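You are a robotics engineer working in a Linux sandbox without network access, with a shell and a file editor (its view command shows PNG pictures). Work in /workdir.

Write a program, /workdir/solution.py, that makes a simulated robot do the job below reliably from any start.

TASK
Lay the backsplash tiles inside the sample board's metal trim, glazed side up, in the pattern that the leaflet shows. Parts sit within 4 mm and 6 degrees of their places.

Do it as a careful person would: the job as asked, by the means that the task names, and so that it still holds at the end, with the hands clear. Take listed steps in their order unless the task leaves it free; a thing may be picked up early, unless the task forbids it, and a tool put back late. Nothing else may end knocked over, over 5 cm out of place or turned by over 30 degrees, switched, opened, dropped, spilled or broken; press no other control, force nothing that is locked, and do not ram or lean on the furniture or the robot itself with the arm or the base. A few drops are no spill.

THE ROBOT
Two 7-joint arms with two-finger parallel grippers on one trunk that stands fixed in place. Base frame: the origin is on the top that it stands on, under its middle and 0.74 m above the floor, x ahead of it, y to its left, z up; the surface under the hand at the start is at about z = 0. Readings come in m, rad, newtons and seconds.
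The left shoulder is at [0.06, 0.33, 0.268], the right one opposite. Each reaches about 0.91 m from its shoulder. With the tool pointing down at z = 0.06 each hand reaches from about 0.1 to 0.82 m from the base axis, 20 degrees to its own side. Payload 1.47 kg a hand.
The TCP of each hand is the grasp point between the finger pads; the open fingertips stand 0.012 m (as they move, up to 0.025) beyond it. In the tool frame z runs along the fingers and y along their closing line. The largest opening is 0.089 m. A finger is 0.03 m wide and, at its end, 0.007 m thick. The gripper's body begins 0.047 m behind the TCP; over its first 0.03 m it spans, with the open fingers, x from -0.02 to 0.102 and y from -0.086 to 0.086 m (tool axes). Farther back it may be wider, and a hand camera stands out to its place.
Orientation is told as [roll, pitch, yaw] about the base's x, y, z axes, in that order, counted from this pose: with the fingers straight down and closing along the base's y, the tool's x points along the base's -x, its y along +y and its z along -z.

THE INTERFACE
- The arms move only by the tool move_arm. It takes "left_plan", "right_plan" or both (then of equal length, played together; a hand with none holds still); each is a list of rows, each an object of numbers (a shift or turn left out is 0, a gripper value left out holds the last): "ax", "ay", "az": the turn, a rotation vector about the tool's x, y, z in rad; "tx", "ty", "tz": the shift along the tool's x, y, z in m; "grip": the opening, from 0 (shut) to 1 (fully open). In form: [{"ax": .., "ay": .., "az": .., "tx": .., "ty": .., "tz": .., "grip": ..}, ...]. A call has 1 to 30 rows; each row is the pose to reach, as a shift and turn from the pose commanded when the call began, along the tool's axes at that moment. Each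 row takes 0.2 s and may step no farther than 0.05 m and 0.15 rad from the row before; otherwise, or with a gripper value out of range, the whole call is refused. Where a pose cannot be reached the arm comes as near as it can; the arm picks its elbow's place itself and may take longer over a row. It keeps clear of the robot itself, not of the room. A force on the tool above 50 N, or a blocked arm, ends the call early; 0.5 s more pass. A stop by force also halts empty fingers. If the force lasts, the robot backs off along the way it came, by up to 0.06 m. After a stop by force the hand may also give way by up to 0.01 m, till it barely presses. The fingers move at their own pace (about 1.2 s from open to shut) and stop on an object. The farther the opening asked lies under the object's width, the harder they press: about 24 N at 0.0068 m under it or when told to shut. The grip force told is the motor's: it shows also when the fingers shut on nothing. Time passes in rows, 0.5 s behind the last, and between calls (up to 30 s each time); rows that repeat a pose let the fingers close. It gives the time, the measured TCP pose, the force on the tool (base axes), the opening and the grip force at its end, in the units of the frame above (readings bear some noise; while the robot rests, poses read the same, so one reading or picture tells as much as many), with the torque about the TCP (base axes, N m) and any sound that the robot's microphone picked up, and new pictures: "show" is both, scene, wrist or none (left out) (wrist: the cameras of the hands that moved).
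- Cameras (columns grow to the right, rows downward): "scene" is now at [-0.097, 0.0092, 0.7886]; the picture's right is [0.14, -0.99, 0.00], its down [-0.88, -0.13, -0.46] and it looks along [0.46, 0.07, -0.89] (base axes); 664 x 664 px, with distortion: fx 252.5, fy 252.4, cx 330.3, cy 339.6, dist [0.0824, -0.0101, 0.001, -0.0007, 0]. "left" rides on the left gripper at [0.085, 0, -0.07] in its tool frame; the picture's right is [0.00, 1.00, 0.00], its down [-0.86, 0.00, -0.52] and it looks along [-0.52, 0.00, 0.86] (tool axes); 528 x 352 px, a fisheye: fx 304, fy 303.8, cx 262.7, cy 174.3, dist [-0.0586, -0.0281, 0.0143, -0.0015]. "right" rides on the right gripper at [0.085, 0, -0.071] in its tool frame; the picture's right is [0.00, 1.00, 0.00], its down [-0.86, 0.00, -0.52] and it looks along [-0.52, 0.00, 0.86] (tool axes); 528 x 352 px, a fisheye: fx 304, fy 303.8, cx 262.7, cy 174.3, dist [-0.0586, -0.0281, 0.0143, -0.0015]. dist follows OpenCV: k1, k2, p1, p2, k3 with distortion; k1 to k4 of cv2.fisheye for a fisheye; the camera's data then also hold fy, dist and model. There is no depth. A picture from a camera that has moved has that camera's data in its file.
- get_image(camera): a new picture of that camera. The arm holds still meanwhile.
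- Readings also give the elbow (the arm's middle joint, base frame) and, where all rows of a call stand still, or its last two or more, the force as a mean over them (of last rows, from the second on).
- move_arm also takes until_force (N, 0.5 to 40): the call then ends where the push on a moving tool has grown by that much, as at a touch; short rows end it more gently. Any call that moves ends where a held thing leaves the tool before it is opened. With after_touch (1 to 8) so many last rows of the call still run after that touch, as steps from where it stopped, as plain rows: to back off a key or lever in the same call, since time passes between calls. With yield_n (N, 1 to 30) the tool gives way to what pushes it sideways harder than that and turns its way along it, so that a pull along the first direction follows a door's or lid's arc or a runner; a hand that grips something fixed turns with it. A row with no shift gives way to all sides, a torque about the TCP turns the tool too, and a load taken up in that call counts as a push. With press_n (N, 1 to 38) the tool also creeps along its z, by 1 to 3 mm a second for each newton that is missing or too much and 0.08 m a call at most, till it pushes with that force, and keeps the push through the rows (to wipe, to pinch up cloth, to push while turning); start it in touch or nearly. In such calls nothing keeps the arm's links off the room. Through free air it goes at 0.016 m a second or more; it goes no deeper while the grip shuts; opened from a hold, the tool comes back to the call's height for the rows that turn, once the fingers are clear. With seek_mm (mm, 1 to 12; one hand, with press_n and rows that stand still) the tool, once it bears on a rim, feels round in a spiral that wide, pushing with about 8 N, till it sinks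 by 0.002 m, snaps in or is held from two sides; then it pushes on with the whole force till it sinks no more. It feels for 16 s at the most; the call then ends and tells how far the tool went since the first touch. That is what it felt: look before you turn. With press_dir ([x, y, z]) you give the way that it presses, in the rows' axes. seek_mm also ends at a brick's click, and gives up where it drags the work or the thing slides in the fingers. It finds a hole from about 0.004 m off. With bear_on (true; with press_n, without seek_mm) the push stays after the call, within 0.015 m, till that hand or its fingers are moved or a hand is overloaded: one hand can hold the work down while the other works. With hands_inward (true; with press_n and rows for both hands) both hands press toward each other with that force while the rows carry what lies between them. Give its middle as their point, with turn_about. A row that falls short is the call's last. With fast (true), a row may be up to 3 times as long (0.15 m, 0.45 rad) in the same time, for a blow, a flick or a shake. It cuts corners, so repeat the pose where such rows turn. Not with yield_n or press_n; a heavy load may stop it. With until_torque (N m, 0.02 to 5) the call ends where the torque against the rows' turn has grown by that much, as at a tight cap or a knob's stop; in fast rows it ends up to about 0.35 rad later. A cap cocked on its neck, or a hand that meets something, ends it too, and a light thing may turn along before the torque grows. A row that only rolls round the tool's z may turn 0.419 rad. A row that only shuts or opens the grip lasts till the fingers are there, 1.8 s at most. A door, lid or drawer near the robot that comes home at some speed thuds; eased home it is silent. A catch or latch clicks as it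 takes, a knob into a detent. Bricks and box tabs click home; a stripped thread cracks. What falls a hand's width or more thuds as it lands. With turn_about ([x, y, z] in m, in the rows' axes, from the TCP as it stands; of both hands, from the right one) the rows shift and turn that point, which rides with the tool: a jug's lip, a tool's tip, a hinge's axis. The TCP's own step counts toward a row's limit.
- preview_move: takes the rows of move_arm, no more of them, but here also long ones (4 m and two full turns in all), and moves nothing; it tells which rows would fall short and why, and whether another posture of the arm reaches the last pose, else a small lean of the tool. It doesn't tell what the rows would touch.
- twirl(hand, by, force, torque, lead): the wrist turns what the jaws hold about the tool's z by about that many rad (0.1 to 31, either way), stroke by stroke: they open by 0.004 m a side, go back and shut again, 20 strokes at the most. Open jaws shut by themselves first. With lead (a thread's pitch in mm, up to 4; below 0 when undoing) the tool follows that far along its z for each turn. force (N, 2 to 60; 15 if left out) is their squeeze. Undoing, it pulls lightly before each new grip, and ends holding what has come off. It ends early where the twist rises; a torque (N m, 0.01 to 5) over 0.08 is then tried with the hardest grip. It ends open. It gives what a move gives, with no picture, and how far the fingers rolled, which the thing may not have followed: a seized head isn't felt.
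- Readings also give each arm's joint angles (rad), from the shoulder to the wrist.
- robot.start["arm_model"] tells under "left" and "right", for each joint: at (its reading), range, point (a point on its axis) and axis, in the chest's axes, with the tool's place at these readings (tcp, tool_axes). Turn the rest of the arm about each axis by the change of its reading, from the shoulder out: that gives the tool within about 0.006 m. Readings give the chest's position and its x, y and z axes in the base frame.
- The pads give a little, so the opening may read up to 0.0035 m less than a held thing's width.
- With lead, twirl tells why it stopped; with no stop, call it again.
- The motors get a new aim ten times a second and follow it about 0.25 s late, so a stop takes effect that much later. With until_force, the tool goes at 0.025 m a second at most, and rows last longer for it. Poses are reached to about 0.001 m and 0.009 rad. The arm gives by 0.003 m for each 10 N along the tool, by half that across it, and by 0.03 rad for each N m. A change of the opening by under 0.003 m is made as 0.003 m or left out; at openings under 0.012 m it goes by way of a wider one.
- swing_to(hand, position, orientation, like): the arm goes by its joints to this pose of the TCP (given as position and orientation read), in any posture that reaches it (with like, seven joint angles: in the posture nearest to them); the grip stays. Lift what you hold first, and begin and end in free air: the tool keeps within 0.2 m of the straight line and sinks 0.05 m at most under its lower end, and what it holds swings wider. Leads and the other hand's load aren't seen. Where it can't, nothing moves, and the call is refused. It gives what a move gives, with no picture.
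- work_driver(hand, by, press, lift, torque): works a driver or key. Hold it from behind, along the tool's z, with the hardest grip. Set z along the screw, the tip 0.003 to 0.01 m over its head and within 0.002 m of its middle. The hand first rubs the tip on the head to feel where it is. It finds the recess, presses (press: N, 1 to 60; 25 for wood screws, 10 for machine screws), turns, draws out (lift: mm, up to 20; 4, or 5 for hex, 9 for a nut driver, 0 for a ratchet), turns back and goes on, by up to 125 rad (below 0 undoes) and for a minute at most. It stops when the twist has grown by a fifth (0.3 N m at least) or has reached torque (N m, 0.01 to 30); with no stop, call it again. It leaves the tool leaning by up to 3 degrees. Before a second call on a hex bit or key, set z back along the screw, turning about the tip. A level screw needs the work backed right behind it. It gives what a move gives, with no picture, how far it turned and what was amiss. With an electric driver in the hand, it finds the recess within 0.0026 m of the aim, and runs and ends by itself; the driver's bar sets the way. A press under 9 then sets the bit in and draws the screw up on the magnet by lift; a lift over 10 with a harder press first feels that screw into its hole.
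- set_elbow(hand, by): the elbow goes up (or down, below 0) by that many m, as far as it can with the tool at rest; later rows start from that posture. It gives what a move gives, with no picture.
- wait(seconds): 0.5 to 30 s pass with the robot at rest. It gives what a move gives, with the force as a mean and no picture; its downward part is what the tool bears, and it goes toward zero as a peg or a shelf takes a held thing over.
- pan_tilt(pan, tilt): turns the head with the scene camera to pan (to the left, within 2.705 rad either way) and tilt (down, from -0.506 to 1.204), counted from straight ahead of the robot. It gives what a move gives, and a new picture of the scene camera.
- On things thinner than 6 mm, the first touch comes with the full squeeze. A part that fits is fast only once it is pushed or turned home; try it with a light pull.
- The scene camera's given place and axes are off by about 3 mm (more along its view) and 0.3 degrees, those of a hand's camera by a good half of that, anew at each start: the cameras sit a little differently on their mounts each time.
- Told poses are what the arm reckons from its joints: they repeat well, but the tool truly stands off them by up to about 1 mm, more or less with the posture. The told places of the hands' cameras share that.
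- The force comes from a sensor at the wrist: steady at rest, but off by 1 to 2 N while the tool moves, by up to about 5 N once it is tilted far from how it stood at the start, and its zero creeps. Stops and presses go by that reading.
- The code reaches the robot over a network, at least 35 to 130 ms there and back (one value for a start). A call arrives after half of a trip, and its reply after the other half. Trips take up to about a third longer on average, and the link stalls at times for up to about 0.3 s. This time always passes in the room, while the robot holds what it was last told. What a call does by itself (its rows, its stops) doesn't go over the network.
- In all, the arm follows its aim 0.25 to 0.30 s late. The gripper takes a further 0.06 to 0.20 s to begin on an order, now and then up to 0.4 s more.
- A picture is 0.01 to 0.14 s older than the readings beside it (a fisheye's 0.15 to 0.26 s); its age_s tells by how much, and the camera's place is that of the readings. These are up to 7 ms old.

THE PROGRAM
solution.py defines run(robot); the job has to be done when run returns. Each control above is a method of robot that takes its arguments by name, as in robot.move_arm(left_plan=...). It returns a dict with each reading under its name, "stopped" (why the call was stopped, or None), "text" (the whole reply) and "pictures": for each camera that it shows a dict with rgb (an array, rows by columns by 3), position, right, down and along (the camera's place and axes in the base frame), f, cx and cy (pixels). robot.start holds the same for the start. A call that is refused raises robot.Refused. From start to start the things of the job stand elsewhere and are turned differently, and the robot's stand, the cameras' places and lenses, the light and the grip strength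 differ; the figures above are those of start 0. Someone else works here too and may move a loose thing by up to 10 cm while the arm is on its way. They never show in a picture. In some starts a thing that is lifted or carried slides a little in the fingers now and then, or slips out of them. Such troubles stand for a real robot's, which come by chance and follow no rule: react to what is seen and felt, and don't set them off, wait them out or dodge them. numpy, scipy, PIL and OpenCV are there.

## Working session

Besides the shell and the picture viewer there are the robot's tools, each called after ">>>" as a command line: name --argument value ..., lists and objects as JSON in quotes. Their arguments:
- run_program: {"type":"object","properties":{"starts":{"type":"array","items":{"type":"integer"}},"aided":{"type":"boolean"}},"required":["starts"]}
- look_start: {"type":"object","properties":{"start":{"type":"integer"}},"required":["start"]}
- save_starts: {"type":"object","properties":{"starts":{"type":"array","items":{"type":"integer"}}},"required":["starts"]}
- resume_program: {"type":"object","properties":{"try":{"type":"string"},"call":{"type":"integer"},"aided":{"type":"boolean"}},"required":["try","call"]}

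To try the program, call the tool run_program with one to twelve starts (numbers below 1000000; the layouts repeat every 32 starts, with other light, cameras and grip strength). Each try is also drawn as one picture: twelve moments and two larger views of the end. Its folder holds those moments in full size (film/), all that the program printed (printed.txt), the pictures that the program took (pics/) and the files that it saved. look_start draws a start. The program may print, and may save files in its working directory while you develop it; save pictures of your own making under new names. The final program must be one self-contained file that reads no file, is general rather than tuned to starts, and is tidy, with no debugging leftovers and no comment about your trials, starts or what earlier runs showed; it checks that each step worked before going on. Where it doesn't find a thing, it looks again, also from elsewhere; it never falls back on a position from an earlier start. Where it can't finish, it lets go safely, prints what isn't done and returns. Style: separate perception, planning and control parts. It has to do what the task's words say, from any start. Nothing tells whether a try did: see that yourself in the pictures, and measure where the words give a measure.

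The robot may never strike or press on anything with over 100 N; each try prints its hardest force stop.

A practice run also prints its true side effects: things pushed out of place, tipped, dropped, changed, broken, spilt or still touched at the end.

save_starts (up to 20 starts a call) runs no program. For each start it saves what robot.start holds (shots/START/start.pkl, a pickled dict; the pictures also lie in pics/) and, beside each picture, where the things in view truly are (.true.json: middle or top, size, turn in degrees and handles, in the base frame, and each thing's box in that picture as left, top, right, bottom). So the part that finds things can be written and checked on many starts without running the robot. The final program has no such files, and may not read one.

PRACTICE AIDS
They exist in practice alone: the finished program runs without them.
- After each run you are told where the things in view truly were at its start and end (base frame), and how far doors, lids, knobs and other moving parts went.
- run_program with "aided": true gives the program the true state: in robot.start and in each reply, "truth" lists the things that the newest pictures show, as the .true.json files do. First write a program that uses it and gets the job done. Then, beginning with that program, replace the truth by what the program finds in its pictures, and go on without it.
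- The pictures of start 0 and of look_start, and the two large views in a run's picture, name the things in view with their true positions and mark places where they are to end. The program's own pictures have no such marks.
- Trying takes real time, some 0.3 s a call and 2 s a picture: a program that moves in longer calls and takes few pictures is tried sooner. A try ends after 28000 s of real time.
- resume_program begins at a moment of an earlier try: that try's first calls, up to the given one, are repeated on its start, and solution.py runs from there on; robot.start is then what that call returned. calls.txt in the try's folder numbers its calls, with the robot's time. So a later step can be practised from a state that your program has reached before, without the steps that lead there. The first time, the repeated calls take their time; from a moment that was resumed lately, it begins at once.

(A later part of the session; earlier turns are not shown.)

```bash
cd /workdir/dev; cat p2c_close.py p3a_paths.py p4a_arm.py
```

```text
# ----------------------------------------------------------------------------
# Perception: measuring at close range
# ----------------------------------------------------------------------------

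MOUNT_PLAY = [0.002] * 3 + [0.003] * 3


def calibrate_hand(views, board):
    """The board's pose and a hand camera's true mount, from views with different turns of the hand."""
    fits = []
    for pose in board_yaws(board):
        rough = EdgeFitter(views[:1], BOARD_EDGES, pose, planar(0.01, 0.05)).search(planar(0.014, 0.03)).refine()
        fitter = EdgeFitter(views, BOARD_EDGES, rough.pose, planar(0.01, 0.05, 0.0003, 0.0005) + MOUNT_PLAY)
        fits.append(fitter.refine((6, 4, 2.5, 1.5, 1.0, 0.7)))
    return max(fits, key=lambda fit: fit.quality)


def calibrate_head(view, board):
    """The head camera's true mount, from the board at its known place."""
    fitter = EdgeFitter([view], BOARD_EDGES, board, [0] * 6 + [0.003] * 3 + [0.004] * 3)
    return fitter.search([0] * 6 + [0.012, 0.012]).refine().mount


def levelled(pose, z, about=(0.0, 0.0)):
    """The level pose at a height that agrees with this one at a point of its own."""
    return flat(*apply(pose, (*about, 0))[:2], z, yaw_of(pose)) @ flat(-about[0], -about[1])


def refit_board(view, scene, about, others=(), landmarks=False):
    """The board's pose as this view shows it around one of its points, or None if it isn't there.

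    "others" are tiles that hide some of it. With "landmarks" the bright laid tiles count as part of it.
    """
    hiding = [tile.corners for tile in others]
    faces = [edge._replace(weight=0.6) for slot, pose in scene.laid.items() if landmarks and PATTERN[slot].kind != "liner"
             for edge in face_edges(PATTERN[slot].kind, 1, pose)]

    def fitter(shift, turn):
        return EdgeFitter([view], BOARD_EDGES, scene.board, planar(shift, turn, 0.0005, 0.002),
                          hiding + [tile.corners for tile in scene.laid_tiles()]).add([view], faces, hiding)

    fit = fitter(0.0006, 0.002).refine((2.5, 1.5, 1.0, 0.7))
    if fit.quality < 0.6:
        wider = fitter(0.005, 0.03).search(planar(0.008, 0.03)).refine()
        fit = wider if wider.quality > fit.quality + 0.1 else fit
    return levelled(fit.pose, 0.0, about) if fit.quality > 0.42 else None


def refit_laid(view, scene, slot, shift=0.003):
    """A laid tile's pose on the board as this view shows it, or None if it isn't seen there."""
    kind, pose = PATTERN[slot].kind, scene.laid[slot]
    if kind != "liner":
        fitter = EdgeFitter([view], face_edges(kind, 1), scene.board @ pose, planar(0.002, 0.04))
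        tile = judge_tile(view, kind, fitter.search(planar(shift, 12 * shift)).refine())
        return inverse(scene.board) @ tile.pose if tile.quality > 0.35 else None
    # A liner is as dark as the joints: only a side that borders on the bare board tells where it lies.
    bare = [edge for edge in face_edges(kind, -1)[1::2]
            if all(outside_by(outline, apply(pose, (edge.start + edge.end) / 2 - 0.008 * edge.inward)) > 0
                   for outline in scene.laid_outlines(slot))]
    if bare:
        fitter = EdgeFitter([view], bare, scene.board @ pose, (0.002, 0, 0, 0, 0, 0.02))
        fit = fitter.search((shift, 0, 0, 0, 0, 8 * shift)).refine()
        pose = inverse(scene.board) @ fit.pose if fit.quality > 0.4 else None
    return pose if pose is not None and glaze_mark(view, kind, scene.board @ pose) > 0.5 else None


def refit_held(view, kind, expected):
    """The pose of the tile between the fingers, where it can slide and tip, or None if it isn't seen."""
    edges = tile_edges(kind)
    firm = EdgeFitter([view], edges, expected, (0.001, 0.003, 0.0004, 0, 0, 0.006)).search((0.0016, 0.004)).refine()
    centred = expected @ flat((inverse(expected) @ firm.pose)[0, 3], 0)
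    fitter = EdgeFitter([view], edges, centred, (0.0007, 0.01, 0.003, 0.08, 0, 0.006))
    slid = fitter.search((0, 0.014, 0.005, 0.2)).refine()
    best = slid if slid.quality > firm.quality + 0.12 else firm
    return best.pose if best.quality > 0.45 else None


# ----------------------------------------------------------------------------
# Planning: reach and paths
# ----------------------------------------------------------------------------

NEAREST = 0.205
FARTHEST = 0.72
WRIST_RANGE = 2.85
TRAVEL_HEIGHT = 0.10
SKIMMING_HEIGHT = 0.065
STAGING_RADIUS = 0.23
OTHER_ARM_RADIUS = 0.185

# Points on the outside of the gripper's body, its camera and the wrist, in the tool's frame.
HAND = np.vstack([at_height(rim_points(outline, 0.025), z) for outline, z in (
    (box(-0.02, -0.086, 0.02, 0.086), -0.047), (box(0.02, -0.025, 0.104, 0.025), -0.047),
    (box(-0.02, -0.05, 0.02, 0.05), 0.0), (box(-0.045, -0.06, 0.11, 0.06), -0.1),
    (disc((0, 0), 0.065), -0.16), (disc((0, 0), 0.075), -0.22))])


class Chain:
    """An arm's kinematic chain."""

    def __init__(self, model, chest):
        self.angles = np.array(model["at"])
        self.points = np.vstack([model["point"], model["tcp"]]) + chest
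        self.axes = np.array(model["axis"])
        self.base = self.points[0, :2]
        self.shoulder = np.append(self.base, self.points[1, 2])
        self.side = np.sign(self.base[1])
        self.housing = -0.055 * self.side * self.axes[1]

    def bones(self, angles):
        """The line through the arm's foot, its joints, the shoulder's housing and the TCP."""
        moved, line = np.eye(4), [np.append(self.base, 0.0)]
        for point, axis, change in zip(self.points, self.axes, np.asarray(angles) - self.angles):
            line.append(apply(moved, point + (self.housing if len(line) == 2 else 0)))
            moved = moved @ frame(point, axis / np.linalg.norm(axis) * change) @ frame(-point)
        return np.array(line + [apply(moved, self.points[-1])])

    def swivel(self, angles):
        """How far the elbow is turned from its highest place, about the line from the shoulder to the wrist."""
        bones = self.bones(angles)
        wrist, elbow = bones[6] - self.shoulder, bones[4] - self.shoulder
        aside = np.cross((0, 0, 1.0), wrist)
        upward = np.cross(wrist, aside) / np.linalg.norm(wrist)
        return float(np.arctan2(elbow @ aside, elbow @ upward))

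    def polar(self, point):
        x, y = point[:2] - self.base
        return float(np.hypot(x, y)), float(np.arctan2(y, x))

    def from_other_arm(self, point):
        return np.linalg.norm(point[..., :2] - self.base * [1, -1], axis=-1)

    def spin(self, tool):
        """How far the wrist is turned from where the camera faces away from the arm's foot."""
        return wrap(heading_and_lean(tool)[0] - self.polar(tool[:3, 3])[1])

    def pose_at(self, radius, bearing, z, spin=0.0):
        x, y = self.base + radius * np.array([np.cos(bearing), np.sin(bearing)])
        return hand_pose((x, y, z), bearing + spin)

    def pose_over(self, point, z, spin=0.0):
        return self.pose_at(*self.polar(point), z, spin)

    def plain_posture(self, tool):
        sense = np.sign(self.axes[0, 2])
        return [float(sense * self.polar(tool[:3, 3])[1]), 0.0, 0.0, 1.8, 0.0, 1.3, float(-sense * self.spin(tool))]

    def reaches(self, tool, margin=0.0):
        return (NEAREST + margin < self.polar(tool[:3, 3])[0] < FARTHEST - margin
                and self.from_other_arm(tool[:3, 3]) > OTHER_ARM_RADIUS + margin
                and abs(self.spin(tool)) < WRIST_RANGE - 10 * margin)

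    def lean_needed(self, point):
        """How far the hand has to lean away from the arm's foot for its tip to get to a point."""
        short = NEAREST + 0.01 - self.polar(point)[0]
        return min(0.5, 0.1 + 4.5 * short) if short > 0 else 0.0

    @property
    def rest(self):
        return self.pose_at(0.30, 0.6 * self.side, 0.33)

    def crossing(self, start, goal, bend=0.0):
        """A path that keeps off the arm's foot, and the wrist off its limit. "bend" draws it inward, or ahead."""
        least = min(0.225, self.polar(start[:3, 3])[0], self.polar(goal[:3, 3])[0])
        poses = []
        for share in np.linspace(0, 1, 17)[1:]:
            bulge = bend * np.sin(np.pi * share) ** 0.5
            point = start[:3, 3] + share * (goal[:3, 3] - start[:3, 3]) + (max(0.0, -bulge), 0, 0)
            radius, bearing = self.polar(point)
            radius = max(least, radius - max(0.0, bulge))
            spin = self.spin(start) + share * (self.spin(goal) - self.spin(start))
            lean = heading_and_lean(start)[1] * (1 - share) + heading_and_lean(goal)[1] * share
            poses.append(hand_pose(self.pose_at(radius, bearing, point[2])[:3, 3], bearing + spin, lean))
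        return poses


def raised(pose, z):
    return shifted(pose, (0, 0, max(0.0, z - pose[2, 3])))


def hand_room(scene, tool, body=HAND):
    """How far the hand keeps from the leaflet, the trunk and what stands beyond the table's sides."""
    points = apply(tool, body)
    x, y, z = apply(inverse(scene.leaflet), points).T
    leaflet = np.max([z * np.sin(LEAFLET_LEAN) - y * np.cos(LEAFLET_LEAN), np.abs(x) - LEAFLET_WIDTH / 2,
                      z - LEAFLET_LENGTH * np.cos(LEAFLET_LEAN), y - LEAFLET_DEPTH], axis=0)
    trunk = np.hypot(*points[:, :2].T) - np.where(points[:, 2] < 0.05, TRUNK_FOOT_RADIUS, TRUNK_RADIUS)
    beyond = 0.15 - outside_by(scene.table, points)
    return float(min(leaflet.min(), trunk.min(), beyond.min()))


def headroom(solids, tool):
    """How far the gripper's body keeps from the low things under it."""
    points = apply(tool, HAND[HAND[:, 2] < 0])
    return min(np.maximum(outside_by(solid.outline, points), points[:, 2] - solid.top).min() for solid in solids)


def loaded_hand(kind, held):
    """The hand's points together with those of the tile that it holds."""
    return np.vstack([HAND, apply(held, at_height(rim_points(KINDS[kind].outline, 0.02), -THICKNESS))])


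def route(chain, scene, start, goal, height=TRAVEL_HEIGHT, body=HAND):
    """The legs of a free path: up, across and down. None if there is none."""
    def near_foot(pose):
        return chain.polar(pose[:3, 3])[0] < NEAREST - 0.01

    def above(pose, z):
        return raised(pose, SKIMMING_HEIGHT if near_foot(pose) else z)

    def staged(pose, z):
        radius, bearing = chain.polar(pose[:3, 3])
        outward = (STAGING_RADIUS - radius) * near_foot(pose)
        for turn in np.array([0.0, -0.4, -0.8]) * np.sign(bearing):
            way = np.array([np.cos(bearing + turn), np.sin(bearing + turn), 0]) / np.cos(turn / 2)
            stage = shifted(raised(pose, z), outward * way)
            if hand_room(scene, stage, body) > 0.02:
                break
        return stage

    needed = min(0.02, hand_room(scene, start, body), hand_room(scene, goal, body)) - 0.003
    for z, bend in ((height, 0.0), (height, 0.07), (height, -0.07), (height, 0.15), (height + 0.1, 0.15), (0.33, 0.1)):
        crossing = chain.crossing(staged(start, z), staged(goal, z), bend)
        if all(hand_room(scene, pose, body) > needed for pose in crossing):
            up, over = above(start, z), above(goal, z)
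            legs = [[up], [staged(start, z), *crossing, over], [goal]]
            return legs[int(up[2, 3] < start[2, 3] + 0.003):2 + int(over[2, 3] > goal[2, 3])]
    return None


def lookouts(chain, scene, point, z):
    """Poses from which the hand's camera sees a point of the table well."""
    radius, bearing = chain.polar(point)
    spins = ((0, 0), (0, 1.3), (0, -1.3), (0.03, 2.5), (0.03, -2.5), (0.08, 2.7), (0.08, -2.7))
    for (up, aside), (back, spin) in product(((0, 0), (0.05, 0.08), (0.07, 0), (0.1, 0.16)), spins):
        reach = np.clip(radius - back, STAGING_RADIUS, FARTHEST - 0.04)
        pose = chain.pose_at(reach, bearing - np.sign(bearing) * aside / reach, z + up, spin)
        x, y, depth = apply(inverse(pose), (*point[:2], 0.0)) - HAND_CAMERA
        in_sight = -1.1 < x / depth < -0.1 and abs(y) < 0.8 * depth
        if in_sight and hand_room(scene, pose) > 0.015 and chain.from_other_arm(pose[:3, 3]) > OTHER_ARM_RADIUS + 0.03:
            yield pose


def divide(start, legs, step, turn, rest=False):
    """Evenly spaced poses along each leg of a path, no farther apart than the step and the turn."""
    poses = []
    for leg in legs:
        line = [start, *leg]
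        lengths = np.cumsum([0.0] + [max(np.linalg.norm(b[:3, 3] - a[:3, 3]) / step,
                                         np.linalg.norm(turn_between(a, b)) / turn, 1e-9)
                                     for a, b in zip(line, leg)])
        marks = np.linspace(0, lengths[-1], int(lengths[-1]) + 2)[1:]
        for place in np.interp(marks, lengths, np.arange(len(line))):
            index = min(int(place), len(leg) - 1)
            poses.append(blend(line[index], line[index + 1], place - index))
        start = leg[-1]
        poses += [start] * rest
    return poses


# ----------------------------------------------------------------------------
# Control: one arm
# ----------------------------------------------------------------------------


class Link:
    """The connection to the robot, with the newest readings."""

    def __init__(self, robot):
        self.robot = robot
        self.readings = dict(robot.start)

    def call(self, name, **arguments):
        reply = getattr(self.robot, name)(**arguments)
        if "left_position" in reply or "right_position" in reply:
            self.readings.update(reply)
        return reply

    def picture(self, camera):
        return self.call("get_image", camera=camera)["pictures"][camera]


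class Arm:
    ROW_KEYS = ("tx", "ty", "tz", "ax", "ay", "az")
    ROW_TURN = 0.135

    def __init__(self, link, name):
        self.link, self.name = link, name
        self.chain = Chain(link.readings["arm_model"][name], link.readings["chest position"])
        self.mount = np.eye(4)

    def reading(self, what):
        return self.link.readings[f"{self.name}_{what}"]

    @property
    def pose(self):
        turn = Rotation.from_euler("xyz", self.reading("orientation")).as_matrix()
        return frame(self.reading("position"), turn @ TOOL_DOWN)

    @property
    def opening(self):
        return self.reading("grip_width")

    @property
    def bones(self):
        return self.chain.bones(self.reading("joint angles"))

    @property
    def is_twisted(self):
        """Whether the shoulder is turning over, so that the elbow can't be raised any more."""
        return abs(self.reading("joint angles")[2]) > 1.3

    @property
    def touches_laid_face(self):
        """Whether the shut fingertips stand as high as the face of a tile that lies flat on the board."""
        return abs(lowest_fingertip(self.pose, 0.0) - LAID_TOP) < 0.002

    def _rows(self, start, poses, opening):
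        rows, last = [], np.zeros(3)
        for pose in poses:
            turn = turn_between(start, pose)
            axis = turn / (np.linalg.norm(turn) + 1e-12)
            last = turn + axis * 2 * np.pi * np.round((last - turn) @ axis / (2 * np.pi))
            rows.append(dict(zip(self.ROW_KEYS, map(float, [*apply(inverse(start), pose[:3, 3]), *last]))))
        return rows if opening is None else [dict(row, grip=min(1.0, opening / FULL_OPENING)) for row in rows]

    def _send(self, poses, opening=None, **options):
        return self.link.call("move_arm", **{f"{self.name}_plan": self._rows(self.pose, poses, opening)}, **options)

    def can_follow(self, legs, opening):
        start = hand_pose(self.pose[:3, 3], heading_and_lean(self.pose)[0]) if tilt_of(self.pose) < 0.03 else self.pose
        rows = self._rows(start, divide(start, legs, 0.2, 1.0), opening)
        try:
            reply = self.link.call("preview_move", **{f"{self.name}_plan": rows})
        except self.link.robot.Refused:
            return False
        return "every row is in reach" in reply["text"]

    def follow(self, legs, step=0.04, opening=None, **options):
        """Moves along the legs of a path, with a short rest after each. Tells why it stopped, or None."""
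        poses = divide(self.pose, legs, step, self.ROW_TURN, rest="until_force" not in options)
        while poses:
            first = divide(self.pose, [poses[:1]], 0.049, 0.149)
            batch, poses = (first + poses[1:])[:30], (first + poses[1:])[30:]
            stopped = self._send(batch, opening, **options)["stopped"]
            if stopped:
                return stopped
            if np.linalg.norm(self.pose[:3, 3] - batch[-1][:3, 3]) > 0.012:
                return "fell short"
        return None

    def go(self, pose, **options):
        return self.follow([[pose]], **options)

    def settle(self, pose, tolerance=0.0004, tries=5):
        """Works off the joints' play with small corrections, unless something holds against them."""
        force = np.array(self.reading("wrist_force"))
        for _ in range(tries):
            error = inverse(self.pose) @ pose
            turn = np.abs(turn_between(self.pose, pose)) * [0.03, 0.04, 0.07]
            pushing = np.linalg.norm(self.reading("wrist_force") - force) > 3.5
            if pushing or max(np.abs(error[:3, 3]).max(), turn.max()) < tolerance:
                break
            self._send(divide(self.pose, [[pose]], 0.005, 0.05))

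    def rub(self, goal):
        """Moves to a pose with the fingertips pressed down, in stages that each change the lean only a little."""
        for stage in divide(self.pose, [[goal]], 0.1, 0.07):
            start = self.pose
            poses = [start] + divide(start, [[shifted(stage, (0, 0, start[2, 3] - stage[2, 3]))]], 0.006, 0.03, rest=True)
            if self._send(poses, press_n=6, press_dir=(-start[2, :3]).tolist())["stopped"]:
                break

    def feel_round(self):
        """Rubs in a small spiral until what the fingertips press on sinks."""
        self.link.call("move_arm", **{f"{self.name}_plan": [{}] * 3}, press_n=6, seek_mm=4)

    def raise_elbow(self):
        if abs(self.chain.swivel(self.reading("joint angles"))) > 0.3:
            self.link.call("set_elbow", hand=self.name, by=0.4)

    def grip(self, opening):
        self.link.call("move_arm", **{f"{self.name}_plan": [{"grip": min(1.0, opening / FULL_OPENING)}]})

    def swing(self, pose):
        """Goes to a pose by the joints, in the plain elbow-up posture."""
        orientation = Rotation.from_matrix(pose[:3, :3] @ TOOL_DOWN).as_euler("xyz")
        self.link.call("swing_to", hand=self.name, position=pose[:3, 3].tolist(),
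                       orientation=orientation.tolist(), like=self.chain.plain_posture(pose))
```

```bash
cd /workdir/dev; cat p3b_steps.py
```

```text
# ----------------------------------------------------------------------------
# Planning: grasps, drags and the way into a slot
# ----------------------------------------------------------------------------

# The joints between laid tiles leave no room for a finger, so a tile is held by the top of its
# sides only, and let go when it is in its slot with the fingertips just over its neighbours.
GRIP_DEPTH = 0.0045
DEEP_GRIP = 0.008
FINGER_CLEARANCE = 0.0013
FINGER_WIDTH = 0.030
FINGER_THICKNESS = 0.007
HOVER_HEIGHT = LAID_TOP + THICKNESS + 0.015

# A tile is turned over by passing it between the hands, which face each other with level fingers.
MEETING_HEIGHT = 0.15
MEETING_DISTANCE = 0.15
TO_LEVEL = frame(turn=(0, np.pi / 2, 0))
TO_OTHER_FACE = frame((0, 0, -THICKNESS), (0, np.pi, 0))

# "hold" is the tool's pose in the tile's frame. A step without a slot leaves its tile on the table.
Grasp = namedtuple("Grasp", "hold opening cost")
Carry = namedtuple("Carry", "side tile grasp target slot")
Drag = namedtuple("Drag", "side tile touch end shift slot")
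Toppling = namedtuple("Toppling", "side tile touch end")
Turnover = namedtuple("Turnover", "side tile grasp")


def finger_room(tool, opening, width, solids):
    """How far the open fingers keep from what they go down beside."""
    tips = apply(tool, [(x * FINGER_WIDTH / 2, y * width / 2, tip_reach(width)) for y in (-1, 1) for x in (-1, 1)])
    room = 0.02
    for sign, lowest in zip((-1, 1), tips[:, 2].reshape(2, 2).min(axis=1)):
        for solid in solids:
            if solid.top > lowest - 0.001:
                near, far = sorted(sign * np.array([width / 2, opening / 2 + FINGER_THICKNESS + 0.25 * (solid.top - lowest)]))
                section = at_height(box(-FINGER_WIDTH / 2, near, FINGER_WIDTH / 2, far), tip_reach(width))
                room = min(room, gap_between(apply(tool, section)[::-1, :2], solid.outline))
    return room


def grasps(scene, tile, without, least_room=0.002):
    """The ways to grip a tile across its width where it lies."""
    kind = KINDS[tile.kind]
    solids = [solid for solid in scene.solids(without) if gap_between(tile.outline, solid.outline) < 0.05]
    height = tip_reach(kind.width) - (GRIP_DEPTH if kind.lie == FACE_UP else DEEP_GRIP)
    found = []
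    for quarter, heading, along in product(range(1 + (kind.symmetry == 4)), (np.pi / 2, -np.pi / 2), kind.grips):
        hold = flat(0, 0, 0, quarter * np.pi / 2) @ hand_pose((0, along, height), heading)
        clear = hand_room(scene, tile.pose @ hold)
        for play in (0.014, 0.008) if clear > 0.004 else ():
            room = finger_room(tile.pose @ hold, kind.width + play, kind.width, solids)
            if room > least_room:
                cost = (15 * abs(along - kind.grips[0]) + 40 * (0.014 - play) + 60 * max(0, 0.007 - room)
                        + 25 * max(0, 0.02 - clear) + sum(np.allclose(hold, old) for old in tile.holds))
                found.append(Grasp(hold, kind.width + play, cost))
                break
    return found


def strain(chain, scene, tool, margin=0.0):
    """A cost for working near the limits of an arm's reach, or None beyond them."""
    if not chain.reaches(tool, margin):
        return None
    radius, clear = chain.polar(tool[:3, 3])[0], hand_room(scene, tool)
    if clear < 0.004 + margin / 2:
        return None
    return (4 * max(0, radius - 0.58) + 15 * max(0, 0.225 - radius) + 25 * max(0, 0.02 - clear)
            + 25 * max(0, 0.23 - chain.from_other_arm(tool[:3, 3])) + 0.6 * max(0, abs(chain.spin(tool)) - 2.2))


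def takings(scene, chains, tile, without, margin=0.0):
    """The ways for an arm to take a tile, even if that lies off by the margin: cost, side and grasp."""
    return [(grasp.cost + cost, side, grasp) for grasp in grasps(scene, tile, without, 0.002 + 0.4 * margin)
            for side, chain in chains.items()
            if (cost := strain(chain, scene, tile.pose @ grasp.hold, margin)) is not None]


def carries(scene, chains, tile, ways, place, slot, at_work=None):
    """The carries to a place that begin with one of these ways to take a tile, each with its cost."""
    found = []
    for taking, side, grasp in ways:
        chain, start = chains[side], tile.pose @ grasp.hold
        for target in alike_poses(tile.kind, place):
            goal = shifted(target @ grasp.hold, (0, 0, GRIP_DEPTH))
            putting = strain(chain, scene, goal)
            if putting is not None:
                effort = distance(start, goal) + 0.08 * abs(chain.spin(goal) - chain.spin(start))
                found.append((taking + putting + effort + 0.15 * (side != at_work), Carry(side, tile, grasp, target, slot)))
    return found


def least_cost(options):
    return min((option[0] for option in options), default=np.inf)


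def cheapest(options, count):
    return [step for _, step in sorted(options, key=lambda option: option[0])[:count]]


def on_table(scene, outline):
    return outside_by(scene.table, outline).max() < -0.025 and 0.0 < outline[:, 0].min() < outline[:, 0].max() < 0.66


def free_places(scene, tile, near):
    """Poses on the bare table with room around the tile, the nearest first."""
    solids = scene.solids(tile)
    points = area_points(scene.table, 0.03)
    poses = []
    for yaw in yaw_of(tile.pose) + np.arange(0, 2 * np.pi / KINDS[tile.kind].symmetry, np.pi / 4):
        outline = footprint(flat(0, 0, 0, yaw), KINDS[tile.kind].outline)
        room = np.min([gap_between(outline, solid.outline, points) for solid in solids], axis=0)
        poses += [flat(*point, THICKNESS, yaw) for point in points[room > 0.028] if on_table(scene, outline + point)]
    return sorted(poses, key=lambda pose: distance(pose, near))


def relays(scene, chains, tile, slot):
    """Carries to a free place from which the tile can be laid with another grip or by the other arm."""
    place = scene.board @ slot_pose(PATTERN[slot])
    ways = takings(scene, chains, tile, tile)
    options = []
    for spot in free_places(scene, tile, blend(flat(*tile.pose[:2, 3]), place, 0.5))[:1500] if ways else ():
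        there = carries(scene, chains, tile, ways, spot, None)
        if there and (distance(spot, tile.pose) > 0.02 or abs(wrap(yaw_of(spot) - yaw_of(tile.pose))) > 0.3):
            moved = Tile(tile.kind, spot)
            onward = carries(scene, chains, moved, takings(scene, chains, moved, tile, 0.01), place, slot)
            if onward:
                options.append((least_cost(there) + least_cost(onward), cheapest(there, 1)[0]))
        if len(options) >= 25 and least_cost(options) < 0.5 + 0.02 * len(options):
            break
    return cheapest(options, 6)


def touch_pose(point, heading, bearing, lean):
    """The shut fingertips on a point, the hand leaning toward the bearing."""
    tool = hand_pose((0, 0, 0), heading, lean * np.array([-np.sin(bearing), np.cos(bearing), 0]))
    corner = np.sign(np.round(-tool[2, :2], 2)) * (FINGER_WIDTH / 2, FINGER_THICKNESS)
    return shifted(tool, point - apply(tool, (*corner, tip_reach(0.0))))


def touches(scene, chains, tile, shift, slot=None):
    """Drags of a tile by this shift with the shut fingertips on its face, each with its cost."""
    kind = KINDS[tile.kind]
    points = apply(tile.pose, at_height(area_points(inset(kind.outline, min(0.006, kind.width / 3)), 0.003), 0.0))
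    offsets = points - apply(tile.pose, (*kind.middle, 0))
    ahead = np.append(shift, 0) / (np.linalg.norm(shift) + 0.005)
    swerve = np.linalg.norm(offsets, axis=1) + 2 * np.abs(np.cross(offsets, ahead)[:, 2]) - 0.8 * offsets @ ahead
    solids, options = scene.supports(tile), []
    for side, chain in chains.items():
        radii = np.linalg.norm(points[:, :2] - chain.base, axis=1)
        crowding = np.maximum(0, OTHER_ARM_RADIUS + 0.01 - chain.from_other_arm(points))
        choices = {np.argmin(swerve + 50 * (np.maximum(0, least - radii) + crowding)) for least in (0.122, 0.132, 0.145)}
        for best in choices:
            start, end = points[best], points[best] + (*shift, 0)
            far, lean = max(radii[best], chain.polar(end)[0]), chain.lean_needed(start)
            last_lean = max(chain.lean_needed(end), min(lean, 0.1))
            if far > FARTHEST or crowding[best] > 0.01 or last_lean > 5 * lean + 1e-9:
                continue
            for aside, spin in product((0.0, 0.5, -0.5) if lean else (0.0,), (1.57, -1.57, 0.0)):
                bearing = chain.polar(start)[1] + aside
                touch, last = (touch_pose(point, bearing + spin, bearing, angle / np.cos(aside))
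                               for point, angle in ((start, lean), (end, last_lean)))
                way = [blend(touch, last, share) for share in (0.0, 0.33, 0.67, 1.0)]
                clear = min(min(hand_room(scene, tool), headroom(solids, tool)) for tool in way)
                if clear > 0.004 and abs(chain.spin(last)) < WRIST_RANGE:
                    awkward = (spin == 0) != (radii[best] < 0.142)
                    cost = swerve[best] + 0.1 * far + 0.04 * awkward + 0.02 * abs(aside) + 2 * max(0, 0.02 - clear)
                    options.append((cost, Drag(side, tile, touch, last, shift, slot)))
    return options


def free_shifts(scene, tile):
    """Shifts by which a tile can be slid, each with a cost for its length and for what it grazes, the best first."""
    bottom = tile.corners[:, 2].min()
    shifts = np.array([length * np.array([np.cos(angle), np.sin(angle)])
                       for length in np.arange(0.02, 0.29, 0.015) for angle in np.arange(32) * np.pi / 16])
    costs = np.linalg.norm(shifts, axis=1)
    for wall in scene.solids(tile):
        if wall.top > bottom + 0.003:
            now = gap_between(tile.outline, wall.outline)
            gaps = gap_between(tile.outline, wall.outline, np.linspace(0.1 * shifts, shifts, 10)).min(axis=0)
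            bump = 0.1 if wall.top < PLATE_TOP - 0.003 else np.inf
            costs += 6 * np.maximum(0, min(now, 0.015) - gaps) + np.where(gaps < min(now, 0.004) - 0.001, bump, 0)
    return [(costs[i], shifts[i]) for i in np.argsort(costs)
            if costs[i] < np.inf and on_table(scene, tile.outline + shifts[i])]


def topplings(scene, chains, tile, without):
    """Pushes that tip a tile from its edge onto a face, at best onto its back, each with its cost."""
    solids, options = scene.solids(without), []
    for sign, heading, (side, chain) in product((1, -1), (np.pi / 2, -np.pi / 2), chains.items()):
        fallen = footprint(tile.pose @ flat(sign * 0.018, 0), GLAZES[tile.glaze].outline)
        room = min(gap_between(fallen, solid.outline) for solid in solids if solid.top > tile.top - 0.02)
        start, end = (apply(tile.pose, (sign * x, 0, -0.007)) for x in (-0.022, 0.008))
        swept = footprint(tile.pose @ flat(sign * -0.007, 0), box(-0.025, -0.018, 0.025, 0.018))
        free = all(solid.top < start[2] - 0.002 or gap_between(swept, solid.outline) > 0 for solid in solids)
        tools = [hand_pose(tip + (0, 0, tip_reach(0.0)), yaw_of(tile.pose) + heading) for tip in (start, end)]
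        strains = [strain(chain, scene, tool) for tool in tools]
        if room > 0.003 and free and None not in strains:
            options.append((sum(strains) + 3 * (sign < 0), Toppling(side, tile, *tools)))
    return options


def offer_pose(scene, chain, held):
    """Where a hand holds a tile out to the other one: between the arms, fingers level and the camera on top."""
    poses = [hand_pose((x, 0.02 * chain.side, MEETING_HEIGHT - held[0, 3]), -chain.side * np.pi / 2) @ TO_LEVEL
             for x in (0.36, 0.32, 0.28)]
    return max(poses, key=lambda pose: min(0.07, hand_room(scene, pose)))


def upright(tool):
    """The pose with the fingers down, for a hand that is pitched toward its camera."""
    x, y, _ = tool[:3, 1]
    return hand_pose(tool[:3, 3], np.arctan2(y, x) + np.pi / 2)


def counter_grip(kind, held):
    """The grip on a held tile from its other face, beside the fingers that hold it, in their tool's frame."""
    x, _, z = apply(held, (0, np.mean(KINDS[kind].grips), -THICKNESS))
    return frame((2 * x, 0, z + tip_reach(KINDS[kind].width) - DEEP_GRIP), (np.pi, 0, 0))


def drags_to_free(scene, chains, tile):
    """Drags that bring a tile to where it can be taken, or else a bit away from the arms' feet."""
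    def from_feet(pose):
        return min(np.linalg.norm(pose[:2, 3] - scene.feet, axis=1))

    options, halfway = [], []
    for cost, shift in free_shifts(scene, tile):
        moved = Tile(tile.kind, resting_pose(tile.kind, shifted(tile.pose, (*shift, 0)), scene.supports(tile)))
        taking = least_cost(topplings(scene, chains, moved, tile) if tile.lie == ON_EDGE
                            else takings(scene, chains, moved, tile, 0.015))
        gain = from_feet(moved.pose) - from_feet(tile.pose)
        if taking < np.inf:
            options += [(cost + 0.15 * taking + extra, drag) for extra, drag in
                        sorted(touches(scene, chains, tile, shift), key=lambda option: option[0])[:4]]
        elif gain > 0.03 and len(halfway) < 20:
            halfway += [(cost - 2 * gain + extra, drag) for extra, drag in touches(scene, chains, tile, shift)]
        if len(options) >= 40:
            break
    return cheapest(options, 20) + cheapest(halfway, 10)


def clearances(scene, slot, shifts):
    """How surely a slot's tile passes the trim, and the laid tiles, at each of these shifts from its place."""
    outline = Tile(PATTERN[slot].kind, slot_pose(PATTERN[slot])).outline
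    return [np.prod([expit(gap_between(outline, other, shifts) / 0.0002)
                     for other in others if gap_between(outline, other) < 0.01], axis=0)
            for others in (TRIM_BARS, scene.laid_outlines(slot))]


def entry_pose(scene, slot, blocked):
    """The pose on the board at which a slot's tile is most likely to go in.

    "blocked" lists the poses at which it came to a stop before. The height of each tells whether it
    met the trim or a tile, and so to which side the measurements may be off.
    """
    place = slot_pose(PATTERN[slot])
    errors = area_points(box(-0.003, -0.003, 0.003, 0.003), 0.0004)
    belief = (1 + (errors ** 2).sum(axis=1) / 0.0015 ** 2) ** -3
    for pose in blocked:
        trim, tiles = clearances(scene, slot, (pose - place)[:2, 3] + errors)
        on_trim = pose[2, 3] - THICKNESS < (TRIM_TOP + LAID_TOP) / 2
        belief *= 0.8 * (tiles * (1 - trim) if on_trim else 1 - tiles) + 0.2 * (1 - trim * tiles) + 1e-4
    shifts = area_points(box(-0.004, -0.004, 0.004, 0.004), 0.0003)
    trim, tiles = clearances(scene, slot, shifts[:, None] + errors)
    chances = (trim * tiles) @ belief / belief.sum()
    return slot_pose(PATTERN[slot], shifts[np.argmax(chances - np.linalg.norm(shifts - PATTERN[slot].snug, axis=1))])


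def seat_pose(slot):
    return slot_pose(PATTERN[slot], PATTERN[slot].snug)


def misplacement(slot, pose):
    """How far a pose on the board is from a slot's place, and by how much it is turned."""
    place = slot_pose(PATTERN[slot])
    return distance(pose, place), abs(wrap(yaw_of(nearest_alike(PATTERN[slot].kind, pose, place)) - yaw_of(place)))


def is_in_place(slot, pose):
    shift, turn = misplacement(slot, pose)
    return shift < 0.0034 and turn < np.radians(4.5)


def rightings(scene, chains, tile):
    """Steps toward bringing a tile's glazed side up."""
    if tile.lie == ON_EDGE:
        yield from cheapest(topplings(scene, chains, tile, tile), 6)
    else:
        yield from cheapest([(cost, Turnover(side, tile, grasp))
                             for cost, side, grasp in takings(scene, chains, tile, tile)], 6)
    yield from drags_to_free(scene, chains, tile)


def next_steps(scene, chains, slot, at_work):
    """Steps that bring a slot nearer to being filled, the preferred ones first. Dropped tiles come first."""
    glaze = PATTERN[slot].kind
    place = scene.board @ slot_pose(PATTERN[slot])
    tiles = [tile for tile in scene.loose if tile.glaze == glaze]
    tiles = [tile for tile in tiles if tile.lie != FACE_UP or tile.top > THICKNESS + 0.004] or tiles
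    for tile in sorted(scene.loose, key=lambda tile: -tile.top):
        in_slot = tile not in tiles and gap_between(tile.outline, Tile(glaze, place).outline) < 0
        in_the_way = in_slot or tile not in tiles and any(map(tile.lies_on, tiles))
        if tile.lie != FACE_UP and (in_the_way or tile in tiles):
            yield from rightings(scene, chains, tile)
            return
        if in_the_way:
            yield from relays(scene, chains, tile, [other.kind for other in PATTERN].index(tile.glaze))
            yield from drags_to_free(scene, chains, tile)
            return
    slides = []
    for tile in tiles:
        shift, turn = misplacement(slot, inverse(scene.board) @ tile.pose)
        if shift < 0.03 and turn < 0.12:
            slides += cheapest(touches(scene, chains, tile, (scene.board @ seat_pose(slot) - tile.pose)[:2, 3], slot), 9)
    if slides and slides[0].tile.drags < 2:
        yield from slides
    yield from cheapest([option for tile in tiles for option in
                         carries(scene, chains, tile, takings(scene, chains, tile, tile), place, slot, at_work)], 10)
    for tile in tiles:
        yield from relays(scene, chains, tile, slot)
    yield from slides
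    for tile in sorted(tiles, key=lambda tile: (tile.drags, -min(np.linalg.norm(tile.pose[:2, 3] - scene.feet, axis=1)))):
        yield from drags_to_free(scene, chains, tile)


def carry_height(scene, tile, hold):
    """The TCP's height at which a held tile passes over all that lies on the table."""
    highest = max(solid.top for solid in scene.supports(tile))
    return max(highest, LAID_TOP) + HOVER_HEIGHT - LAID_TOP + hold[2, 3]


def look_pose(grip):
    """Where the hand stops over a grip, with its fingertips clear of the board, to look."""
    return raised(grip, max(grip[2, 3] + 0.03, LAID_TOP + 0.036))


def whole_path(chain, scene, start, step):
    """All that the hand goes through for a step, or None if there is no free way."""
    if isinstance(step, (Drag, Toppling)):
        there = route(chain, scene, start, step.touch)
        return there and there + [[step.end]]
    grip = step.tile.pose @ step.grasp.hold
    there = route(chain, scene, start, grip)
    held = inverse(step.grasp.hold)
    if isinstance(step, Turnover):
        goal = upright(offer_pose(scene, chain, held))
    else:
        goal = shifted(step.target @ step.grasp.hold, (0, 0, GRIP_DEPTH))
    onward = route(chain, scene, grip, goal, carry_height(scene, step.tile, step.grasp.hold),
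                   loaded_hand(step.tile.kind, held))
    return there and onward and there + onward


def lowest_fingertip(tool, opening):
    corners = box(-FINGER_WIDTH / 2, -opening / 2 - FINGER_THICKNESS, FINGER_WIDTH / 2, opening / 2 + FINGER_THICKNESS)
    return float(apply(tool, at_height(corners, tip_reach(opening)))[:, 2].min())


def release_pose(target, held, width):
    """The tool's pose that has the held tile over its target and the fingertips just over the target's face."""
    tool = target @ inverse(held)
    return shifted(tool, (0, 0, max(0.0, target[2, 3] + FINGER_CLEARANCE - lowest_fingertip(tool, width))))
```

```bash
cd /workdir/dev; sed -n 1,300p p4b_job.py
```

```text
# ----------------------------------------------------------------------------
# Control: the job
# ----------------------------------------------------------------------------


class CannotFinish(Exception):
    pass


class Job:
    STEPS_PER_SLOT = 16

    def __init__(self, robot):
        self.link = Link(robot)
        self.arms = {side: Arm(self.link, side) for side in ("left", "right")}
        self.chains = {side: arm.chain for side, arm in self.arms.items()}
        self.head_mount = np.eye(4)
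        self.woods = {}
        self.boards = {}
        self.scene = None
        self.at_work = None

    # Moving about

    def travel(self, arm, goal, height=TRAVEL_HEIGHT, body=HAND, **options):
        """Takes a hand to a pose on a free path, and tells whether it got there."""
        legs = route(arm.chain, self.scene, arm.pose, goal, height, body)
        arm.raise_elbow()
        arrived = legs is not None and not arm.follow(legs, **options)
        arm.raise_elbow()
        return arrived

    def park(self, arm):
        rest = arm.chain.rest
        there = np.linalg.norm((arm.pose - rest)[:3, 3]) < 0.02
        if not there and (self.scene is None or not self.travel(arm, rest, opening=FULL_OPENING)):
            arm.go(raised(arm.pose, 0.3), opening=FULL_OPENING)
            arm.swing(rest)
        elif arm.is_twisted:
            arm.swing(rest)

    def use(self, side):
        """The arm of this side with its elbow up, and with the other one out of its way."""
        for arm in self.arms.values():
            if arm.name != side or arm.is_twisted:
                self.park(arm)
        self.at_work = side
        self.arms[side].raise_elbow()
        return self.arms[side]

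    # Looking

    def look(self, arm=None, masked=False):
        """A new view from a hand's camera, or from the head's."""
        camera = arm.name if arm else "scene"
        view = View(self.link.picture(camera), arm.mount if arm else self.head_mount)
        if arm:
            view.hide_fingers(arm.pose, arm.opening)
        if masked:
            self.mask(view)
        if camera not in self.woods:
            self.woods[camera] = wood_colour(view)
        view.wood = self.woods[camera]
        return view

    def mask(self, view):
        for arm in self.arms.values():
            view.hide_arm(arm.bones)
        if self.scene:
            view.hide_leaflet(self.scene.leaflet)

    def peek(self, point, z=0.16, side=None):
        """A view of a point of the table from a hand's camera, or None if no hand gets there."""
        def nearness(name):
            return self.chains[name].polar(point)[0] - 0.2 * (name == self.at_work)

        for name in [side] if side else sorted(self.arms, key=nearness):
            arm = self.use(name)
            for pose in lookouts(arm.chain, self.scene, point, z):
                legs = route(arm.chain, self.scene, arm.pose, pose)
                if legs and arm.can_follow(legs, FULL_OPENING) and self.travel(arm, pose, opening=FULL_OPENING):
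                    return self.look(arm, masked=True)
        return None

    def overview(self):
        """Views of the whole table, with both arms out of the way."""
        for arm in self.arms.values():
            self.park(arm)
        return [self.look(arm, masked=True) for arm in (None, *self.arms.values())]

    def find_fixtures(self, views):
        """Finds the board and the leaflet, if need be with the head turned another way."""
        board, leaflet = find_board(views[:1]), find_leaflet(views[0])
        for pan, tilt in ((0.0, 1.0), (0.3, 1.15), (-0.3, 1.15)):
            if board is None or leaflet is None:
                self.link.call("pan_tilt", pan=pan, tilt=tilt)
                views[0] = self.look(masked=True)
                board = find_board(views) if board is None else board
                leaflet = find_leaflet(views[0]) if leaflet is None else leaflet
        if board is None or leaflet is None:
            raise CannotFinish("the board wasn't found" if board is None else "no leaflet with the known plan was found")
        return board, leaflet

    def calibrate(self, arm):
        """Looks at the empty board from three sides, which tells where the hand's camera really sits."""
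        arm.mount = np.eye(4)
        views = []
        for z, spin in ((0.2, 1.6), (0.11, 0.0), (0.2, -1.6)):
            poses = [arm.chain.pose_over(self.scene.board[:3, 3], z + up, spin) for up in (0.0, 0.04, 0.08)]
            pose = next((pose for pose in poses if hand_room(self.scene, pose) > 0.025), None)
            if pose is not None and self.travel(arm, pose, opening=FULL_OPENING):
                views.append(self.look(arm))
        fit = calibrate_hand(views, self.scene.board) if len(views) > 1 else None
        if fit is None or fit.quality < 0.6:
            return False
        arm.mount = fit.mount
        self.scene.board = self.boards[arm.name] = levelled(fit.pose, 0.0)
        return True

    def survey(self):
        for _ in range(3):
            views = self.overview()
            board, leaflet = self.find_fixtures(views)
            self.scene = Scene(board, leaflet, find_table(views[0]), [chain.base for chain in self.chains.values()])
            if all(self.calibrate(self.use(side)) for side in self.arms):
                break
        else:
            raise CannotFinish("the board couldn't be measured")
        self.park(self.arms[self.at_work])
        self.head_mount = self.head_mount @ calibrate_head(self.look(masked=True), self.scene.board)
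        leaflet = find_leaflet(self.look())
        self.scene.leaflet = self.scene.leaflet if leaflet is None else leaflet
        self.note_tiles(self.overview(), dropped=False)

    def update_board(self, view, about, others=(), landmarks=False):
        """Measures the board, starting from where the working arm's readings had it. Tells whether it is there."""
        known = self.boards[self.at_work]
        board = refit_board(view, replace(self.scene, board=known), about, others, landmarks)
        if board is None:
            return False
        if np.abs(footprint(board, TRIM_INSIDE) - footprint(known, TRIM_INSIDE)).max() > 0.003:
            self.move_board(board)
        self.scene.board = board
        return True

    def move_board(self, board):
        motion = board @ inverse(self.boards[self.at_work])
        self.boards = {side: motion @ pose for side, pose in self.boards.items()}
        self.scene.board = board

    def view_of_board(self, about, z=0.17):
        """A view of a point of the board from above. The board is looked for anew if it isn't there."""
        for _ in range(3):
            view = self.peek(apply(self.scene.board, (*about, 0)), z)
            if view and self.update_board(view, about):
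                return view
            board = find_board(self.overview())
            if board is not None:
                self.move_board(max(board_yaws(board), key=lambda pose: pose[:2, 0] @ self.scene.board[:2, 0]))
        raise CannotFinish("the board isn't where it was, and wasn't found again")

    def missing(self):
        """How many tiles of each glaze are neither laid nor known to lie about."""
        counts = dict.fromkeys(GLAZES, 0)
        for index, slot in enumerate(PATTERN):
            counts[slot.kind] += index not in self.scene.laid
        for tile in self.scene.loose:
            counts[tile.glaze] -= 1
        return counts

    def note_tiles(self, views, dropped=True):
        """Adds the missing tiles that these views show to the loose ones. Dropped ones may lie in any way."""
        wanted = self.missing()
        kinds = [name for name, kind in (KINDS if dropped else GLAZES).items() if wanted[kind.glaze] > 0]
        candidates = []
        for view in views:
            reach = 0.1 + view.origin[2] * (0.85 if view.fisheye else 2.0)
            middle = (view.origin + view.pose[:3, 2] * view.origin[2] * 0.7)[:2]
            low, high = np.maximum(middle - reach, self.scene.table[0]), np.minimum(middle + reach, self.scene.table[2])
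            candidates += spot_tiles(view, kinds, box(*low, *high), self.scene, dropped)
        self.scene.loose += choose_tiles(candidates, wanted, self.scene.loose + self.scene.laid_tiles())

    def search(self, glaze, near=None):
        """Looks for a missing tile: near where it was, then over the whole table, then from more places."""
        count = self.missing()[glaze]
        places = [(0.3, 0.0), (0.2, 0.2), (0.2, -0.2), (0.45, 0.35), (0.45, -0.35), (0.15, 0.5), (0.15, -0.5),
                  (0.5, 0.0), (0.6, 0.5), (0.6, -0.5), (0.05, 0.15), (0.05, -0.15)]
        looks = [lambda: [self.peek(near, 0.2)]] * (near is not None) + [self.overview]
        for look in looks + [lambda place=place: [self.peek(np.array(place), 0.22)] for place in places]:
            self.note_tiles([view for view in look() if view])
            if self.missing()[glaze] < count:
                return True
        return False

    def lose(self, tile, near):
        self.scene.loose.remove(tile)
        known = len(self.scene.loose)
        self.search(tile.glaze, near)
        for found in self.scene.loose[known:]:
            if found.kind == tile.kind:
                found.holds, found.drags = list(tile.holds), tile.drags

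    def refute(self, tile):
        self.scene.refuted.append(tile)
        self.lose(tile, tile.pose[:3, 3])

    def review(self, point):
        """Looks whether the tiles around a point are still there, and whether missing ones have come."""
        view = self.peek(point, 0.2)
        if view:
            self.scene.loose = [tile for tile in self.scene.loose
                                if np.linalg.norm(tile.pose[:3, 3] - point) > 0.18 or self.update(view, tile)]
            self.note_tiles([view])

    def update(self, view, tile, shift=0.009, turn=0.12):
        """Measures a loose tile anew near where it is thought to be, and tells whether it is there."""
        found = locate_tile(view, tile.kind, tile.pose, self.scene.supports(tile), shift, turn)
        if found.quality > LEAST_QUALITY:
            tile.pose = found.pose
        return found.quality > LEAST_QUALITY

    def update_or_search(self, view, tile, **reach):
        if view is None or not self.update(view, tile, **reach):
            self.refute(tile)
            return False
        return True

    # Handling a tile

    def is_holding(self, arm, tile):
        return abs(arm.opening - KINDS[tile.kind].width) < 0.004 and arm.reading("grasp_force") > 5

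    def pick(self, arm, tile, grasp):
        """Grips a tile where it lies. Returns its pose in the tool's frame, or None."""
        planned, width = tile.pose, KINDS[tile.kind].width
        if not self.travel(arm, look_pose(planned @ grasp.hold), opening=grasp.opening):
            tile.holds.append(grasp.hold)
            return None
        view = self.look(arm)
        if not self.update_or_search(view, tile):
            return None
        for other in self.scene.loose:
            if other is not tile and gap_between(other.outline, tile.outline) < 0.04:
                self.update(view, other)
        grip = tile.pose @ grasp.hold
        if finger_room(grip, grasp.opening, width, self.scene.solids(tile)) < 0.001 or hand_room(self.scene, grip) < 0.002:
            return None
        tile.holds.append(grasp.hold)
        if arm.follow([[shifted(grip, (0, 0, 0.012))], [grip]], step=0.005, until_force=4):
            arm.go(look_pose(grip))
            self.review(tile.pose[:3, 3])
            return None
        arm.settle(grip, 0.0007, 2)
        arm.grip(0.0)
        if self.is_holding(arm, tile):
            error = apply(inverse(grip), arm.pose[:3, 3]) * (1, 0, 1)
            return inverse(grasp.hold @ frame(error))
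        arm.grip(grasp.opening)
        arm.go(look_pose(grip))
        self.refute(tile)
        return None

    def bring(self, arm, tile, held, tool):
        """Lifts the gripped tile and takes the hand to a pose, or over it. Tells whether it came along."""
        height = carry_height(self.scene, tile, inverse(held))
        arm.go(raised(arm.pose, min(height, arm.pose[2, 3] + 0.014)), step=0.007)
        return self.is_holding(arm, tile) and self.travel(arm, raised(tool, height), height,
                                                          loaded_hand(tile.kind, held), step=0.03)

    def set_down(self, arm, tile, held, place):
        """Lowers the held tile onto the table, or onto whatever it meets first, and lets go."""
        arm.go(place @ inverse(held), step=0.005, until_force=3)
        tile.pose = arm.pose @ held
        arm.grip(KINDS[tile.kind].width + 0.01)
        arm.go(raised(arm.pose, 0.13))
        tile.pose = resting_pose(tile.kind, tile.pose, self.scene.supports(tile))
        self.update_or_search(self.look(arm), tile)

    def measure_hold(self, arm, tile, held, slot):
        """Measures the held tile and the board in one picture. Returns the tile's pose in the tool's frame."""
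        view = self.look(arm)
        pose = refit_held(view, tile.kind, arm.pose @ held)
        if pose is None or not self.update_board(view, PATTERN[slot][1:3], [Tile(tile.kind, pose)], landmarks=True):
            return None
        return inverse(arm.pose) @ pose

    def insert(self, arm, tile, held, slot):
        """Lowers the held tile into its slot. Returns its pose in the tool's frame, and whether it is in."""
        width = KINDS[tile.kind].width
        blocked = []
        for _ in range(6):
            measured = self.measure_hold(arm, tile, held, slot) if self.is_holding(arm, tile) else None
            if measured is None:
                break
            held = measured
            entry = self.scene.board @ entry_pose(self.scene, slot, blocked)
            tool = release_pose(nearest_alike(tile.kind, entry, arm.pose @ held), held, width)
            lift = (tool @ held)[2, 3] - LAID_TOP
            if tilt_of(tool) > 0.15 or lift > TRIM_TOP - PLATE_TOP - 0.001:
                break
```

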